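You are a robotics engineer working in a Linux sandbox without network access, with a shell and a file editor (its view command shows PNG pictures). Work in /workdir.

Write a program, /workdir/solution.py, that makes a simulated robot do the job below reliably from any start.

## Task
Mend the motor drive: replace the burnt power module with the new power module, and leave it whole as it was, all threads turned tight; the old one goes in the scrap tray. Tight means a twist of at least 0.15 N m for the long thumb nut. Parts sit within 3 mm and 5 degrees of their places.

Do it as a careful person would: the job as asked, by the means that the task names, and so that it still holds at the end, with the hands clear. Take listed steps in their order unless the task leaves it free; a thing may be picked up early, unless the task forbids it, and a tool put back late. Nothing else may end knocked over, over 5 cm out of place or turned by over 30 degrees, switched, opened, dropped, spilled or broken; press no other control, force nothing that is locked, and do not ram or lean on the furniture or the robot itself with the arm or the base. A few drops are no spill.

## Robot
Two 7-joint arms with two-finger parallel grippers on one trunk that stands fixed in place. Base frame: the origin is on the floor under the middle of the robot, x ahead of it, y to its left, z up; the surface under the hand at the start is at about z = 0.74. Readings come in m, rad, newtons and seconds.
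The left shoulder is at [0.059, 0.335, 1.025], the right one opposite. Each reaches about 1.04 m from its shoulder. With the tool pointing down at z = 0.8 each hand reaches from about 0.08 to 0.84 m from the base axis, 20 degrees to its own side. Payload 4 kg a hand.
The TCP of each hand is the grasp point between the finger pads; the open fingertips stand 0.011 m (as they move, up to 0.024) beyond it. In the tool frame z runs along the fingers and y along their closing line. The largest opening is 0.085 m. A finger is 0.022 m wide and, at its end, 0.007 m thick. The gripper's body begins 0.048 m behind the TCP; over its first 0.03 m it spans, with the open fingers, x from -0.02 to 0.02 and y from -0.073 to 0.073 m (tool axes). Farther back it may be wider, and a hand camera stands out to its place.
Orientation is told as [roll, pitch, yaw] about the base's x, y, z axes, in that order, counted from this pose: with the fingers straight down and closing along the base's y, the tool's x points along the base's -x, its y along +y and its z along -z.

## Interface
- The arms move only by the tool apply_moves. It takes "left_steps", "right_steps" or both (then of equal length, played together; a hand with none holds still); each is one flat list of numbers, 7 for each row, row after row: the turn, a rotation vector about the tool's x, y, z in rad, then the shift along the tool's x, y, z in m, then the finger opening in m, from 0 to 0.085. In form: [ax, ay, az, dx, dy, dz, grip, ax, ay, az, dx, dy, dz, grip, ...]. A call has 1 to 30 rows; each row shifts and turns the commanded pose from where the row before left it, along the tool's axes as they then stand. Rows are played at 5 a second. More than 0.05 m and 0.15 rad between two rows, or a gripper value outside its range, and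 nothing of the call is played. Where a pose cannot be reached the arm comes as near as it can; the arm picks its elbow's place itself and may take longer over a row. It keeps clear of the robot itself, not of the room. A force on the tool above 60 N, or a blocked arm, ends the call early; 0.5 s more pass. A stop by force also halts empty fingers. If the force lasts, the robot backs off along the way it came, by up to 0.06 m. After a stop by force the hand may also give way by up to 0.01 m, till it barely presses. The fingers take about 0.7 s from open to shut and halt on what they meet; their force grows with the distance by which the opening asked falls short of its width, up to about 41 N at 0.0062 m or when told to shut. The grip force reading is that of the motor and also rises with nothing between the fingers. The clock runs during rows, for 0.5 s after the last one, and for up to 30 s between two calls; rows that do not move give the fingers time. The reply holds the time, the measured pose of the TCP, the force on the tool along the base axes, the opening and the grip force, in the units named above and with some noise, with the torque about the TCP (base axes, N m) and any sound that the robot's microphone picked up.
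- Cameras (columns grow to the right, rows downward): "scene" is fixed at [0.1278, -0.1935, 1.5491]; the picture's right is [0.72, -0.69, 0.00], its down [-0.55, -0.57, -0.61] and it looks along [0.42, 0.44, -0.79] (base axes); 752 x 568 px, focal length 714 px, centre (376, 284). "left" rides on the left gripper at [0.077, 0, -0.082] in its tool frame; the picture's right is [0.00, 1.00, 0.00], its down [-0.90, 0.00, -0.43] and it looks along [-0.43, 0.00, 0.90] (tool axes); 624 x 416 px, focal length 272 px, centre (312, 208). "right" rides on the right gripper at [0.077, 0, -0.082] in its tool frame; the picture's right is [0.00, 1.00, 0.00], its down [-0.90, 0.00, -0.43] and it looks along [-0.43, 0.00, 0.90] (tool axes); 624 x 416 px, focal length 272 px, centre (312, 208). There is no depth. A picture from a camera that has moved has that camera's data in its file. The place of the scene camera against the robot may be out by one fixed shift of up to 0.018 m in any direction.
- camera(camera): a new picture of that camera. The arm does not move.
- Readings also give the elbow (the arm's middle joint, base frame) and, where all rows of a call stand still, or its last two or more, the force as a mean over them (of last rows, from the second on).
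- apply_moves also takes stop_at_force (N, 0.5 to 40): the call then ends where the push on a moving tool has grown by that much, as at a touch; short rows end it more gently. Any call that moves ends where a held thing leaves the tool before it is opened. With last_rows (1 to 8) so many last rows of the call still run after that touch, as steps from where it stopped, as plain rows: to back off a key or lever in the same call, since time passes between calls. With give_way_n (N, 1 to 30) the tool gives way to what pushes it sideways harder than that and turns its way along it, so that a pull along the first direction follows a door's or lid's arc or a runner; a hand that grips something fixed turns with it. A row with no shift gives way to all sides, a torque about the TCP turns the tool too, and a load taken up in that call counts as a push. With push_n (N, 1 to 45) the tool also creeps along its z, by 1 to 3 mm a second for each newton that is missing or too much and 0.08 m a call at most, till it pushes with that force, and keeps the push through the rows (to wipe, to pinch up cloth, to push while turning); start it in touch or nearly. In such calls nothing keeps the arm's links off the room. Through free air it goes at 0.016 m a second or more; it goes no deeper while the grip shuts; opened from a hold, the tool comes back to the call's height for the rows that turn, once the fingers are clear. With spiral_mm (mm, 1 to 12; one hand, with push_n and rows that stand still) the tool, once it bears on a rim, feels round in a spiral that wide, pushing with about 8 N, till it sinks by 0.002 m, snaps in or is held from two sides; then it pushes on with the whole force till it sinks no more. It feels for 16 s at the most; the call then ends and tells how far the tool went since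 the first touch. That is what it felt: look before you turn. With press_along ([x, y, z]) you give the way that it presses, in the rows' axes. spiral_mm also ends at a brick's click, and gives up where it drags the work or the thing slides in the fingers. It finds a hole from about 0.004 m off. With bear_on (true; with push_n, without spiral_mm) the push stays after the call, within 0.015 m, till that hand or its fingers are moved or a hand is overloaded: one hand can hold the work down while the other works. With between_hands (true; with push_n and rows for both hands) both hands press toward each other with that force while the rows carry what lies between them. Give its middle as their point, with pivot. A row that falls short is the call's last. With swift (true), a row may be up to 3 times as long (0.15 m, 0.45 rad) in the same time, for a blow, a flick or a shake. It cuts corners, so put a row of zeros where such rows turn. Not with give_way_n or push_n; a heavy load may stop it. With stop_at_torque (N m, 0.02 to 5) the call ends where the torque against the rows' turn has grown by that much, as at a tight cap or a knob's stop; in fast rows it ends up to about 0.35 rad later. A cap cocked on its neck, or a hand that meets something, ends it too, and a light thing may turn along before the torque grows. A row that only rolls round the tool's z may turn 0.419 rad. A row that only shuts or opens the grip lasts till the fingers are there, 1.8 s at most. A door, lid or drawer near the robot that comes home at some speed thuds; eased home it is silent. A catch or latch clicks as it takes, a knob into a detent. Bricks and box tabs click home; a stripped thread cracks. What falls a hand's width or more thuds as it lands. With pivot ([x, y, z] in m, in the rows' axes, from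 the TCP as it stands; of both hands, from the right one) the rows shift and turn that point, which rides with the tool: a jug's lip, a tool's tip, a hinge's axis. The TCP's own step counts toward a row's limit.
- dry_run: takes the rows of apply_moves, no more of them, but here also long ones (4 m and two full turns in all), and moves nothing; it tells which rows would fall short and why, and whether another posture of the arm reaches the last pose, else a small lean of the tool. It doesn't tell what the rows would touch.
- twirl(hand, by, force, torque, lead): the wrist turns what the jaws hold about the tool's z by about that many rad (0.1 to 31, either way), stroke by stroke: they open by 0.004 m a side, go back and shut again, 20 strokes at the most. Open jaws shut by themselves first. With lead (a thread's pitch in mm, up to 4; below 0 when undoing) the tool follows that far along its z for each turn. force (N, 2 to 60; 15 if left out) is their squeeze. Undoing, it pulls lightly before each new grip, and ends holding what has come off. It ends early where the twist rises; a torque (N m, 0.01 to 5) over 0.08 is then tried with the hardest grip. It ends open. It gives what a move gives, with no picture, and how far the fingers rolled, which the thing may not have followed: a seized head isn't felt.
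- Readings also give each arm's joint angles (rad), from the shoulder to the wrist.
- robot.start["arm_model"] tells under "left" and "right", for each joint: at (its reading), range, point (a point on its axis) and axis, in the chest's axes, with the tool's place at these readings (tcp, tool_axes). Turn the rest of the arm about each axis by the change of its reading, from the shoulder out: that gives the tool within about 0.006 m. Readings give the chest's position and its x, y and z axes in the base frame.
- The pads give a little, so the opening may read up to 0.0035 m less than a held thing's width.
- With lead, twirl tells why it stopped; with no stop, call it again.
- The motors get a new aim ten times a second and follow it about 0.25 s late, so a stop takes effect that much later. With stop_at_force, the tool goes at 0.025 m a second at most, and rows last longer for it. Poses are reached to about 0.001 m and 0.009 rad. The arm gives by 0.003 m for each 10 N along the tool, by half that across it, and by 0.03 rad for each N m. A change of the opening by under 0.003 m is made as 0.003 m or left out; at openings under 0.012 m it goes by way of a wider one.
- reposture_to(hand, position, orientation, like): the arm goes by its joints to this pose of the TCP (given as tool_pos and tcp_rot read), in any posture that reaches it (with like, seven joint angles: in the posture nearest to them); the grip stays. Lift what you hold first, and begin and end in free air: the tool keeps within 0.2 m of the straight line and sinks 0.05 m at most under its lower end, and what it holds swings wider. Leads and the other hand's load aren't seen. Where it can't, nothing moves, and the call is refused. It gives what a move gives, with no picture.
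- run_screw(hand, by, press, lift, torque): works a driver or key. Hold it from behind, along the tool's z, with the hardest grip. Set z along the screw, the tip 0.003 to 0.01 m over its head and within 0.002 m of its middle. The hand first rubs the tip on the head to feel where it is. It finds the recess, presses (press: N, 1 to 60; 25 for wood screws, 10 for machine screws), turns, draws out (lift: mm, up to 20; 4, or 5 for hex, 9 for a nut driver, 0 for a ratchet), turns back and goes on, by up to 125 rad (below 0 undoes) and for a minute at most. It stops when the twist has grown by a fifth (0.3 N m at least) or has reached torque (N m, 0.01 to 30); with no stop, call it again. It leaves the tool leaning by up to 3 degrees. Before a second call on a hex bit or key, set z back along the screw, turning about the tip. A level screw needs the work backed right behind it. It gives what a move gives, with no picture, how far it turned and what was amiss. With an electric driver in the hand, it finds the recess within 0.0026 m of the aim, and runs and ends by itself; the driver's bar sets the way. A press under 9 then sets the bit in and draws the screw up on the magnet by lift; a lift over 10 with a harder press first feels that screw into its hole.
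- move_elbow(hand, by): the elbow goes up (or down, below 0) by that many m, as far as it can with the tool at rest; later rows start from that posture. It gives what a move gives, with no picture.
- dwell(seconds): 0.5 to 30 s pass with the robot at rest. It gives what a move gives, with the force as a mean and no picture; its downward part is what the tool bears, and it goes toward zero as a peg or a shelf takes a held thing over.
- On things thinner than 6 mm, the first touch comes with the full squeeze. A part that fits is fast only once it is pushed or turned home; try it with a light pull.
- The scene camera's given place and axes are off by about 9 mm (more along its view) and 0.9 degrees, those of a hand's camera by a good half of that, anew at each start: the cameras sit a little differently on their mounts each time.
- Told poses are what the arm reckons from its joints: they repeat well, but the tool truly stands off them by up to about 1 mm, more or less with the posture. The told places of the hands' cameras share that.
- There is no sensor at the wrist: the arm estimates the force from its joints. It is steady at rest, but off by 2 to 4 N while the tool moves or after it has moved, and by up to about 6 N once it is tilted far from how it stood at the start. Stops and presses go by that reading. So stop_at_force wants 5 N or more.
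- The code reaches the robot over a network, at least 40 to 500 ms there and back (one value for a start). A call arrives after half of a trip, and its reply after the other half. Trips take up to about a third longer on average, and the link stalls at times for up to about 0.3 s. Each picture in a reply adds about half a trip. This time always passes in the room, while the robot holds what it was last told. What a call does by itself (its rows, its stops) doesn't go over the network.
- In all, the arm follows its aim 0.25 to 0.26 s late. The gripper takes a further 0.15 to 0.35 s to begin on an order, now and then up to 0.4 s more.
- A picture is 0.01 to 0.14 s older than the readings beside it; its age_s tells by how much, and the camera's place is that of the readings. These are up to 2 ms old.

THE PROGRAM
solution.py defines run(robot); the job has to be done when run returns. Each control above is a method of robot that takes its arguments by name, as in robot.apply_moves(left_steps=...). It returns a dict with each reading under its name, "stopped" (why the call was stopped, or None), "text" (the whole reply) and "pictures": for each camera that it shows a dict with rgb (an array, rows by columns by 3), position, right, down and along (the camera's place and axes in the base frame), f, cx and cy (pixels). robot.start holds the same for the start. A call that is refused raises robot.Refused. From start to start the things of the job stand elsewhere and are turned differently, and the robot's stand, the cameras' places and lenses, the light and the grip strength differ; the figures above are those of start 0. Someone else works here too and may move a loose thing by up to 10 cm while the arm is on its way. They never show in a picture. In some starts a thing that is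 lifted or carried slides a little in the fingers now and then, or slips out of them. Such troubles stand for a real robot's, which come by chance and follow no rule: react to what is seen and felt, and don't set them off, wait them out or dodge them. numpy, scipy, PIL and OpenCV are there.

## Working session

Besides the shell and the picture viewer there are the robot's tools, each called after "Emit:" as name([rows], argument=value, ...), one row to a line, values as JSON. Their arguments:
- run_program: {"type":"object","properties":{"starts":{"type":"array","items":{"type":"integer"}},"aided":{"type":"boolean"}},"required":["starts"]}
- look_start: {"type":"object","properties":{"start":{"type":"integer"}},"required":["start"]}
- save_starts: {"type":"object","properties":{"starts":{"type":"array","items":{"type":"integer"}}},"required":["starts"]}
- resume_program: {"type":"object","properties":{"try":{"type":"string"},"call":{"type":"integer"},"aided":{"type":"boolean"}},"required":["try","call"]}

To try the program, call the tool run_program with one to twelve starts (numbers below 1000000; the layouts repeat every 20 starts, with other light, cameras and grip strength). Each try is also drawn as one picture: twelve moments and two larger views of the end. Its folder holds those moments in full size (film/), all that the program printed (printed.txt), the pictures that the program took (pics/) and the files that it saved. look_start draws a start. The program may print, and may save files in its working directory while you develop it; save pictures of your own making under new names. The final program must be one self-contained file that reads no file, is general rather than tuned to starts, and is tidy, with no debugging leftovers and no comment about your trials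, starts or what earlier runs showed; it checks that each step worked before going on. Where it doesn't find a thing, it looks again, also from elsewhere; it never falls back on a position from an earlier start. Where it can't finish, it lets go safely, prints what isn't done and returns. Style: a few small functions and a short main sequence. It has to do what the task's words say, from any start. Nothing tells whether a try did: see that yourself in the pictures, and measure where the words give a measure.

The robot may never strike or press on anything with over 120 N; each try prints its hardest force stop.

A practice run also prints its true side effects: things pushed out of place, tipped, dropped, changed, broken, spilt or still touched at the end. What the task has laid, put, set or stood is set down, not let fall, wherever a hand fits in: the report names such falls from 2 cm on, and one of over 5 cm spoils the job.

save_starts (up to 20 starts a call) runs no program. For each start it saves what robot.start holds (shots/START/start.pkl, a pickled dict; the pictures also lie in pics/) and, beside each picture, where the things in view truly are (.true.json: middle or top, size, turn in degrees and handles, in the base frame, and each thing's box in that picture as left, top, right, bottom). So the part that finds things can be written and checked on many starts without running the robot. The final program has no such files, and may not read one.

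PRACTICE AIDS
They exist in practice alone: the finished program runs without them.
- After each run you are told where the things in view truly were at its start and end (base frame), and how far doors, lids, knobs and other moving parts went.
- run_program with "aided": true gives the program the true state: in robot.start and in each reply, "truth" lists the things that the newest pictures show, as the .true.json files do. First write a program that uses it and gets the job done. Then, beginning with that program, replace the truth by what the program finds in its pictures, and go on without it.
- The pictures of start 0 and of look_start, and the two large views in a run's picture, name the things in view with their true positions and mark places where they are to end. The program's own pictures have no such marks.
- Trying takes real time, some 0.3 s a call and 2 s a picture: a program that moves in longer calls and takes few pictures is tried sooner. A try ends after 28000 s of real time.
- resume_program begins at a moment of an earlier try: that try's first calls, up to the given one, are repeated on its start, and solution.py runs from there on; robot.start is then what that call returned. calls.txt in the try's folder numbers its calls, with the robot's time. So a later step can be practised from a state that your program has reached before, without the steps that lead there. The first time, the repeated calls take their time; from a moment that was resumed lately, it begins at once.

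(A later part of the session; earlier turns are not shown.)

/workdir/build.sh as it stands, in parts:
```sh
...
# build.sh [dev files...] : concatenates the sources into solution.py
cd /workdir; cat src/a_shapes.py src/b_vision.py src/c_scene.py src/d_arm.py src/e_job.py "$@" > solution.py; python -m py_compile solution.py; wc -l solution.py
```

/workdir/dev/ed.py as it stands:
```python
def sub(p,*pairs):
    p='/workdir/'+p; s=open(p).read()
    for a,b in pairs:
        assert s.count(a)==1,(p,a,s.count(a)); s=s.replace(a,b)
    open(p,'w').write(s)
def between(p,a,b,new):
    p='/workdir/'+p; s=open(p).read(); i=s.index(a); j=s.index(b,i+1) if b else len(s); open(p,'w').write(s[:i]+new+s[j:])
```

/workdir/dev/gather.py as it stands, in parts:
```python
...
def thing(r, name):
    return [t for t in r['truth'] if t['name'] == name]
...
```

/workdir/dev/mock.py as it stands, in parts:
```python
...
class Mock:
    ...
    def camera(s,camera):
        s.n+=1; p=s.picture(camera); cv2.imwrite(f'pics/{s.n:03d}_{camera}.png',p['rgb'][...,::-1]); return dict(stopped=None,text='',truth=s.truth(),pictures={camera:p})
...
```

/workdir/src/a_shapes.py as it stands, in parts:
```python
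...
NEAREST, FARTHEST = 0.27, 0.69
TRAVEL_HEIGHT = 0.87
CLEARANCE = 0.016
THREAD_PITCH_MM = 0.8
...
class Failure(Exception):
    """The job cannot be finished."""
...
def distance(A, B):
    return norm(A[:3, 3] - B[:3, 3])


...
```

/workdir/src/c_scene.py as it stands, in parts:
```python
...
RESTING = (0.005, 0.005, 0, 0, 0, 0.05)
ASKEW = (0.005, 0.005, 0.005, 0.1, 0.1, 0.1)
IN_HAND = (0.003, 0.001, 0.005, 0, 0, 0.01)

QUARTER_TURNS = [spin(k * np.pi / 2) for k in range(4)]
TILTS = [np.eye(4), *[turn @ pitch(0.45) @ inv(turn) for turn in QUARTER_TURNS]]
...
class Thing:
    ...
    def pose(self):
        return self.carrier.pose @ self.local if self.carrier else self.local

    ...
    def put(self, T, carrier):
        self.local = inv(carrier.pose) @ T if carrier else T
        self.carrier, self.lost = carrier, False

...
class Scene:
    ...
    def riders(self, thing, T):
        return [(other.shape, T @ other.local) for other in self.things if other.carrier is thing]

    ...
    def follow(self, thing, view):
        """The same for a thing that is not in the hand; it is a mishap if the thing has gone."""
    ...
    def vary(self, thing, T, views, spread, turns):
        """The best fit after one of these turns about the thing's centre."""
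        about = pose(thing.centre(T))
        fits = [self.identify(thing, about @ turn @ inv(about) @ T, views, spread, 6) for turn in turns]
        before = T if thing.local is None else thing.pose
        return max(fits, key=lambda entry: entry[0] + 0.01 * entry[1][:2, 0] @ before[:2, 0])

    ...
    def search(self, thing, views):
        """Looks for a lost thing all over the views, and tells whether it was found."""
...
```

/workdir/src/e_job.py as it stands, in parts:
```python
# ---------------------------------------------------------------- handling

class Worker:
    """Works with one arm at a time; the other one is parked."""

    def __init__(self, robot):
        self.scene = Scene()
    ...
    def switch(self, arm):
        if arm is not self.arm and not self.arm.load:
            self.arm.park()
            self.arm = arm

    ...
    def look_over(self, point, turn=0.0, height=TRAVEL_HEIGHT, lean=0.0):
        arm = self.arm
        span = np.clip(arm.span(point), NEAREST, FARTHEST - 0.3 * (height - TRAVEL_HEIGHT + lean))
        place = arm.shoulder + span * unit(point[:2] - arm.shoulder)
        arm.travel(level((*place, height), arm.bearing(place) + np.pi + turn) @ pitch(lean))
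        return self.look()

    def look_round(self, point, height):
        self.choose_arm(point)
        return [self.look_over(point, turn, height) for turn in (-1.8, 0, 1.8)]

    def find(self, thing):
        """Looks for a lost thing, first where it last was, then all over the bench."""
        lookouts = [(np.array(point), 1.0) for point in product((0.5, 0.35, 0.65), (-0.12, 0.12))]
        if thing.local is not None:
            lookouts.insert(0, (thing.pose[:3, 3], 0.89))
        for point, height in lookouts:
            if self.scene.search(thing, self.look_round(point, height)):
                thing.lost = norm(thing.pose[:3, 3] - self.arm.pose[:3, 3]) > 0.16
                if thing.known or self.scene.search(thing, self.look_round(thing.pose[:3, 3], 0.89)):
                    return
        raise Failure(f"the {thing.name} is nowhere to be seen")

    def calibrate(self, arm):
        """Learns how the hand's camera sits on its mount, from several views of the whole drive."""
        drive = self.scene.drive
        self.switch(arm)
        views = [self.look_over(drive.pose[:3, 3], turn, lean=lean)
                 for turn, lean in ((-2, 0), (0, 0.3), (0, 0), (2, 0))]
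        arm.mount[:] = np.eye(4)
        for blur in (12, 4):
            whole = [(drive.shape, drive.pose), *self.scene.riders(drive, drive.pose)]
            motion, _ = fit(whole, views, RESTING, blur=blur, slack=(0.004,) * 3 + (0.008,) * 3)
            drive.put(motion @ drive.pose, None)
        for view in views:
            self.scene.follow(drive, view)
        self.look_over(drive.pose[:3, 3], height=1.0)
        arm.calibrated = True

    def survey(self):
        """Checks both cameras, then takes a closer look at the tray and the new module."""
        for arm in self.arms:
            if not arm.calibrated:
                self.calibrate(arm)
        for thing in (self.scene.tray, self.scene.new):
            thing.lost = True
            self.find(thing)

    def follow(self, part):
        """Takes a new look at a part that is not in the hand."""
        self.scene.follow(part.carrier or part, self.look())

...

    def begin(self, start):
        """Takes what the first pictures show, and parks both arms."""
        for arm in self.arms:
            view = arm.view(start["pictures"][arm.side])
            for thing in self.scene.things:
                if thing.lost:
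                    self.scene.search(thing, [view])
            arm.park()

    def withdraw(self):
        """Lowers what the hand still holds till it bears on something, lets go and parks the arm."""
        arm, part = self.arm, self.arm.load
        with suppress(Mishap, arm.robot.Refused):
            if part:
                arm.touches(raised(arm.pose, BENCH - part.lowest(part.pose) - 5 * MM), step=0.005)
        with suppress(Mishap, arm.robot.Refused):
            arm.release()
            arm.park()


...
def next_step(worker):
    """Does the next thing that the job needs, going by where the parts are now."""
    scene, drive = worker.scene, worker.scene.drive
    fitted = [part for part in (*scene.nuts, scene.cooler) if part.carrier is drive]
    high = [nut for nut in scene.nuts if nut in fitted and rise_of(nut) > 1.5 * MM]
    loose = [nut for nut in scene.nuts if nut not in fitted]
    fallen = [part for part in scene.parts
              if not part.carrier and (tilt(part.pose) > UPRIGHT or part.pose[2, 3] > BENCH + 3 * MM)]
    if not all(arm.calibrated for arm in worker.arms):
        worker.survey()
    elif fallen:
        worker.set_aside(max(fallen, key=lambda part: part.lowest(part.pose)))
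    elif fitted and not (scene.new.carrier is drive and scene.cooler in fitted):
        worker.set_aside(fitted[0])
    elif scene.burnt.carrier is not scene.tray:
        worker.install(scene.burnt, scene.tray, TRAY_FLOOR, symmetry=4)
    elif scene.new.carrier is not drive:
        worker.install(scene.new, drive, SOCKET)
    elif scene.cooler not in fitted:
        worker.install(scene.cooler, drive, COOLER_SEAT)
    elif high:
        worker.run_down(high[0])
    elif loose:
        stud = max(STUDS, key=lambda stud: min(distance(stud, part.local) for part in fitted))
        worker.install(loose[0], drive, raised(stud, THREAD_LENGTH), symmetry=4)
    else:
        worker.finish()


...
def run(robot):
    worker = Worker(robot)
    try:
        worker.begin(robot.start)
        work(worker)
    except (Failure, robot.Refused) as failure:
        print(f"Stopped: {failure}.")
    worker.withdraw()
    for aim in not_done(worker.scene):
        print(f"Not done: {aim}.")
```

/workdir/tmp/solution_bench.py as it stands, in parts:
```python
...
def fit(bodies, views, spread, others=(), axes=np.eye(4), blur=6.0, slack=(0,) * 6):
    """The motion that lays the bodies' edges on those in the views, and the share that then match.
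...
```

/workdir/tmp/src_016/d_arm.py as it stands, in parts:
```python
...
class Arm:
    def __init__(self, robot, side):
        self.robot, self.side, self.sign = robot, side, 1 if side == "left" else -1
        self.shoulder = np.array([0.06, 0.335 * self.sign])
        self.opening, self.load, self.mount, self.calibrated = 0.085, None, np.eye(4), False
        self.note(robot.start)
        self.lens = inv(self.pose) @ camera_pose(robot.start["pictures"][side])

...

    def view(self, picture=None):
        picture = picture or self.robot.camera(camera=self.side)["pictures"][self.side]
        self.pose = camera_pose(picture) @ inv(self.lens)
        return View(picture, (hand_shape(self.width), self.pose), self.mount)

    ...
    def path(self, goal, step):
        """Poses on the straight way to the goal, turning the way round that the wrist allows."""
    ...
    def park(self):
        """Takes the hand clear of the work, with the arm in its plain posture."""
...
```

View /workdir/tmp/all_scene.png

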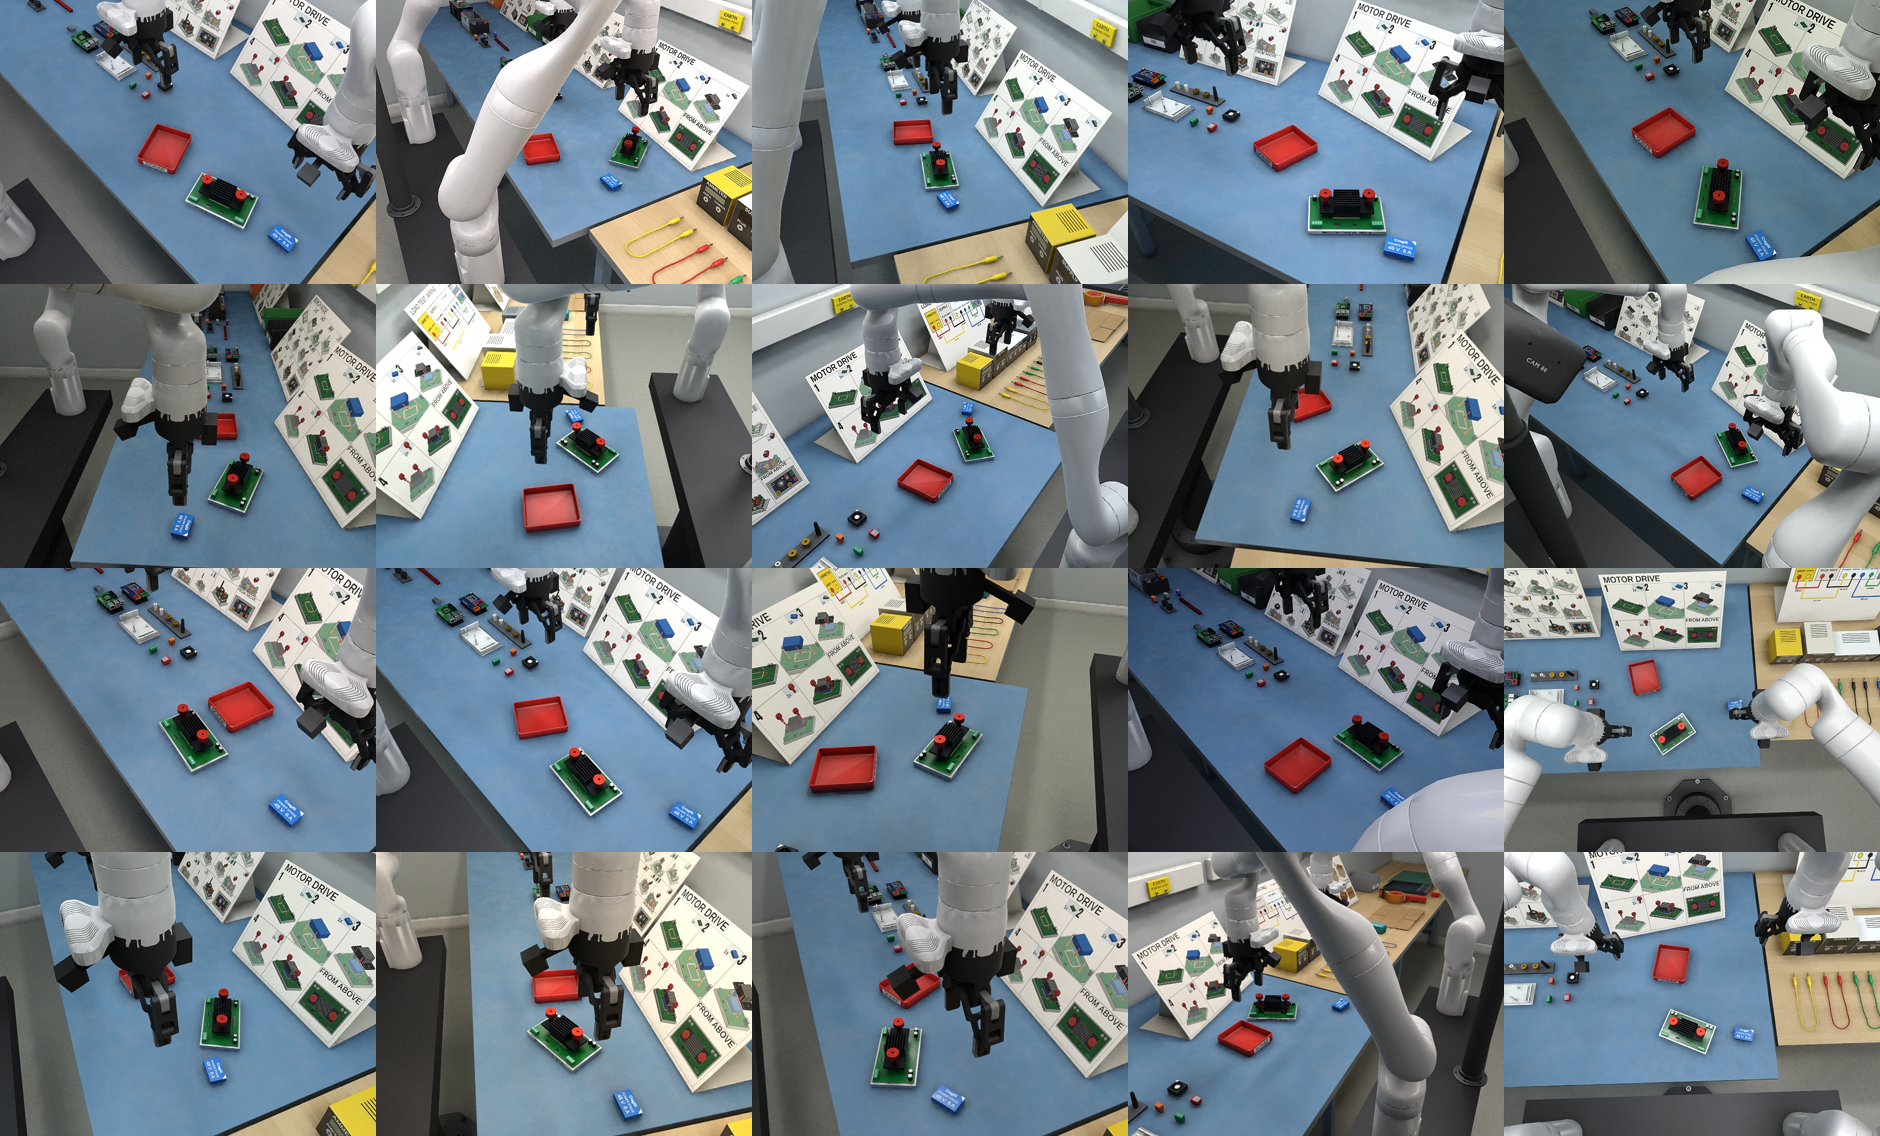

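```bash
cd /workdir && cp -r src tmp/src_017 && python - <<'E'
import sys; sys.path.insert(0,'dev')
from ed import *
between('src/e_job.py','    def find(self, thing):','    def follow(self, part):','''    def find(self, thing):
        """Looks for a lost thing, first where it last was, then all over the bench."""
        lookouts = [(point, LOOKOUT_HEIGHT) for point in LOOKOUTS]
        if thing.local is not None:
            lookouts.insert(0, (thing.pose[:3, 3], CLOSE_HEIGHT))
        for point, height in lookouts:
            if self.scene.search(thing, self.look_round(point, height)):
                thing.lost = distance(thing.pose, self.arm.pose) > 0.16
                if thing.known or self.scene.search(thing, self.look_round(thing.pose[:3, 3], CLOSE_HEIGHT)):
                    return
        raise Failure(f"the {thing.name} is nowhere to be seen")

    def calibrate(self, arm):
        """Learns how the hand's camera sits on its mount, from several views of the whole drive."""
        scene, drive = self.scene, self.scene.drive
        self.switch(arm)
        views = [self.look_over(drive.pose[:3, 3], turn, lean=lean)
                 for turn, lean in ((-2, 0), (0, 0.3), (0, 0), (2, 0))]
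        arm.mount[:] = np.eye(4)
        for blur in (12, 6, 4):
            whole = [(drive.shape, drive.pose), *scene.riders(drive, drive.pose)]
            motion, _ = fit(whole, views, RESTING, blur=blur, slack=MOUNT_SLACK)
            drive.put(scene.vary(drive, motion @ drive.pose, views, RESTING, QUARTER_TURNS)[1], None)
        for view in views:
            scene.follow(drive, view)
        self.look_over(drive.pose[:3, 3], height=LOOKOUT_HEIGHT)

    def survey(self):
        """Finds the drive, in single views as these do not yet agree, and calibrates both cameras on it."""
        for arm in self.arms:
            arm.park()
        for point in LOOKOUTS:
            with suppress(Mishap):
                if any(self.scene.search(self.scene.drive, [view]) for view in self.look_round(point, LOOKOUT_HEIGHT)):
                    for arm in sorted(self.arms, key=lambda arm: arm is not self.arm):
                        self.calibrate(arm)
                    return
        raise Failure("the motor drive is nowhere to be seen")

''')
between('src/e_job.py','    def begin(self, start):','    def withdraw(self):','')
sub('src/e_job.py',
('''    if not all(arm.calibrated for arm in worker.arms):
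        worker.survey()
    elif fallen:''','''    if fallen:'''),
('worker.begin(robot.start)','worker.survey()'),
('''# ---------------------------------------------------------------- handling

''','''# ---------------------------------------------------------------- handling

LOOKOUTS = np.array([*product((0.5, 0.35, 0.65), (-0.12, 0.12)), *product((0.5, 0.35), (-0.33, 0.33))])


'''))
sub('src/a_shapes.py',('TRAVEL_HEIGHT = 0.87\n','TRAVEL_HEIGHT, CLOSE_HEIGHT, LOOKOUT_HEIGHT = 0.87, 0.89, 1.0\n'))
sub('src/c_scene.py',('IN_HAND = (0.003, 0.001, 0.005, 0, 0, 0.01)\n','IN_HAND = (0.003, 0.001, 0.005, 0, 0, 0.01)\nMOUNT_SLACK = (0.004, 0.004, 0.004, 0.008, 0.008, 0.008)\n'))
sub('src/d_arm.py',('self.opening, self.load, self.mount, self.calibrated = 0.085, None, np.eye(4), False','self.opening, self.load, self.mount = 0.085, None, np.eye(4)'),
('''    def view(self, picture=None):
        picture = picture or self.robot.camera(camera=self.side)["pictures"][self.side]''','''    def view(self):
        picture = self.robot.camera(camera=self.side)["pictures"][self.side]'''))
E
./build.sh src/z_dev.py; export OMP_NUM_THREADS=1; (M=mockA timeout 560 python dev/mock.py 14 > tmp/mA.txt 2>&1 &  M=mockB timeout 560 python dev/mock.py 16 > tmp/mB.txt 2>&1; wait); tail -n 3 tmp/mA.txt tmp/mB.txt; head -40 runs/mockA/dev.txt | cut -c1-170
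```

```text
1242 solution.py
==> tmp/mA.txt <==
motor dr [0.49, 0.097, 0.764] y-57 t0 | scrap tr [0.724, 0.209, 0.742] y-79 t0 | new powe [0.49, 0.097, 0.764] y-57 t0 | burnt po [0.724, 0.208, 0.753] y101 t0 | module c [0.49, 0.097, 0.787] y-57 t0 | long thu [0.466, 0.134, 0.796] y-4 t0 | long thu [0.514, 0.06, 0.796] y-80 t0 [np.float64(39.0), np.float64(39.0)]

==> tmp/mB.txt <==
motor dr [0.46, -0.097, 0.764] y-59 t0 | scrap tr [0.483, 0.1, 0.742] y-95 t0 | new powe [0.46, -0.097, 0.764] y-59 t0 | burnt po [0.483, 0.103, 0.753] y85 t0 | module c [0.46, -0.097, 0.787] y-59 t0 | long thu [0.483, -0.135, 0.796] y53 t0 | long thu [0.437, -0.059, 0.796] y137 t0 [np.float64(39.0), np.float64(39.0)]
[  1    0.0]    reposture_to right  [0.42, -0.48, 1.0] [0.0, 0.0, 2.759] F [0, 0, 0] w 0.085 q [0. 0. 0. 0. 0. 0. 0.]  
[  2    0.0]    reposture_to left  [0.42, 0.48, 1.0] [0.0, 0.0, -2.759] F [0, 0, 0] w 0.085 q [0. 0. 0. 0. 0. 0. 0.]  
[  8    7.8]      search motor drive True 0.61 1.6s err [ 7.  -2.2  0. ] yaw -0.3(-57) tilt 0.0/0
[ 18   21.4]      follow motor drive 0.66 err [-0.1  0.   0. ] yaw 0.0(-57) tilt 0.0/0
[ 18   21.4]      follow motor drive 0.65 err [-0. -0.  0.] yaw -0.0(-57) tilt 0.0/0
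[ 18   21.4]      follow motor drive 0.66 err [0. 0. 0.] yaw -0.0(-57) tilt 0.0/0
[ 18   21.4]      follow motor drive 0.65 err [ 0. -0.  0.] yaw 0.0(-57) tilt 0.0/0
[ 20   24.6]      mount [0.2 1.5 3.1] [-0.3  0.7 -0.3]
[ 21   24.6]    reposture_to right  [0.42, -0.48, 1.0] [0.0, 0.0, 2.759] F [0, 0, 0] w 0.085 q [0. 0. 0. 0. 0. 0. 0.]  
[ 31   37.4]      follow motor drive 0.63 err [-0.1  0.   0. ] yaw -0.1(-57) tilt 0.0/0
[ 31   37.4]      follow motor drive 0.66 err [0. 0. 0.] yaw -0.1(-57) tilt 0.0/0
[ 31   37.4]      follow motor drive 0.66 err [-0.  0.  0.] yaw -0.1(-57) tilt 0.0/0
[ 31   37.4]      follow motor drive 0.67 err [-0.  -0.1  0. ] yaw -0.1(-57) tilt 0.0/0
[ 33   40.6]      mount [ 2.2 -3.  -4.7] [-0.9 -0.1  0.5]
[ 33   40.6] STEP recover []
[ 39   49.4]      search scrap tray False 0.00 0.0s motor dr [0.49, 0.097, 0.764] y-57 t0 | scrap tr [0.724, 0.209, 0.742] y-79 t0 | new powe [0.595, -0.154, 0.749] y-85 
[ 45   60.0]      search scrap tray True 0.72 2.6s err [ 1.  -0.1 12. ] yaw 179.8(-79) tilt 0.0/0
[ 51   70.6]      search scrap tray True 0.68 3.8s err [ 0.1 -0.1 12. ] yaw 179.8(-79) tilt 0.0/0
[ 58   82.6]      seat new power module 0.00 (0.00) err [-105.   250.9   15.2] yaw 27.9(-85) tilt 0.0/0
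[ 58   82.6]      search new power module True 0.68 4.7s err [-0.4 -0.2  0.5] yaw -0.0(-85) tilt 0.0/0
[ 59   82.6]    reposture_to left  [0.42, 0.48, 1.0] [0.0, 0.0, -2.759] F [0, 0, 0] w 0.085 q [0. 0. 0. 0. 0. 0. 0.]  
[ 65   90.4]      seat new power module 0.00 (0.00) err [-105.   250.9   15.2] yaw 27.9(-85) tilt 0.0/0
[ 65   90.4]      search new power module True 0.70 4.4s err [-0.  -0.   0.5] yaw 0.0(-85) tilt 0.0/0
[ 65   90.4] done motor dr [0.49, 0.097, 0.764] y-57 t0 | scrap tr [0.724, 0.209, 0.742] y-79 t0 | new powe [0.595, -0.154, 0.749] y-85 t0 | burnt po [0.49, 0.097, 0.764]
[ 65   90.4] STEP set_aside ['thumb nut']
[ 68   92.4]      follow motor drive 0.65 err [0. 0. 0.] yaw 0.0(-57) tilt 0.0/0
[ 70   92.8]      follow motor drive 0.65 err [-0.   0.1  0. ] yaw 0.0(-57) tilt 0.0/0
[ 72   94.4]      follow motor drive 0.64 err [-0.   0.1  0. ] yaw -0.0(-57) tilt 0.0/0
[ 74  154.8]    twirl right {'by': -16.0, 'force': 20.0, 'torque': 0.6} [0.466, 0.134, 0.829] [-0.0, -0.0, -1.303] F [0, 0, 0] w 0.0376 q [0. 0. 0. 0. 0. 0. 1.]  fingers 
[ 75  154.8]      follow motor drive 0.67 err [-0.   0.1  0. ] yaw -0.0(-57) tilt 0.0/0
[ 77  215.2]    twirl right {'by': -16.0, 'force': 20.0, 'torque': 0.6} [0.466, 0.134, 0.829] [-0.0, 0.0, -1.026] F [0, 0, 0] w 0.0376 q [0.  0.  0.  0.  0.  0.  1.3]  fi
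[ 78  215.2]      follow motor drive 0.64 err [0.  0.1 0. ] yaw 0.0(-57) tilt 0.0/0
[ 80  275.6]    twirl right {'by': -16.0, 'force': 20.0, 'torque': 0.6} [0.466, 0.134, 0.8329] [0.0, -0.0, -1.987] F [0, 0, 0] w 0.02511398629736334 q [0.  0.  0.  0.  0.
[ 82  276.2]      follow thumb nut 0.63 err [ 0.1 -0.1  0.1] tilt 0.0/0 held [  0.    0.1 -44.1] lean 0.0
[ 84  278.2]      follow thumb nut 0.64 err [-0.   0.   0.1] tilt 0.0/0 held [  0.    0.1 -44.1] lean 0.0
[ 86  279.2]      follow thumb nut 0.64 err [ 0. -0. -0.] tilt 0.0/0 held [  0.    0.1 -44.1] lean -0.0
[ 87  280.6]    apply_moves right  [0.3899, 0.03, 0.7841] [-0.0, -0.0, -0.735] F [0, 0, 0] w 0.02511398629736334 q [0.  0.  0.  0.  0.  0.  1.6] force 
[ 88  280.6]      follow thumb nut 0.64 err [ 0. -0. -0.] tilt 0.0/0 held [  0.1   0.1 -44.1] lean -0.0
[ 91  281.2]      follow thumb nut 0.63 err [-0. -0. -0.] tilt 0.0/0
[ 91  281.2] done motor dr [0.49, 0.097, 0.764] y-57 t0 | scrap tr [0.724, 0.209, 0.742] y-79 t0 | new powe [0.595, -0.154, 0.749] y-85 t0 | burnt po [0.49, 0.097, 0.764]
```

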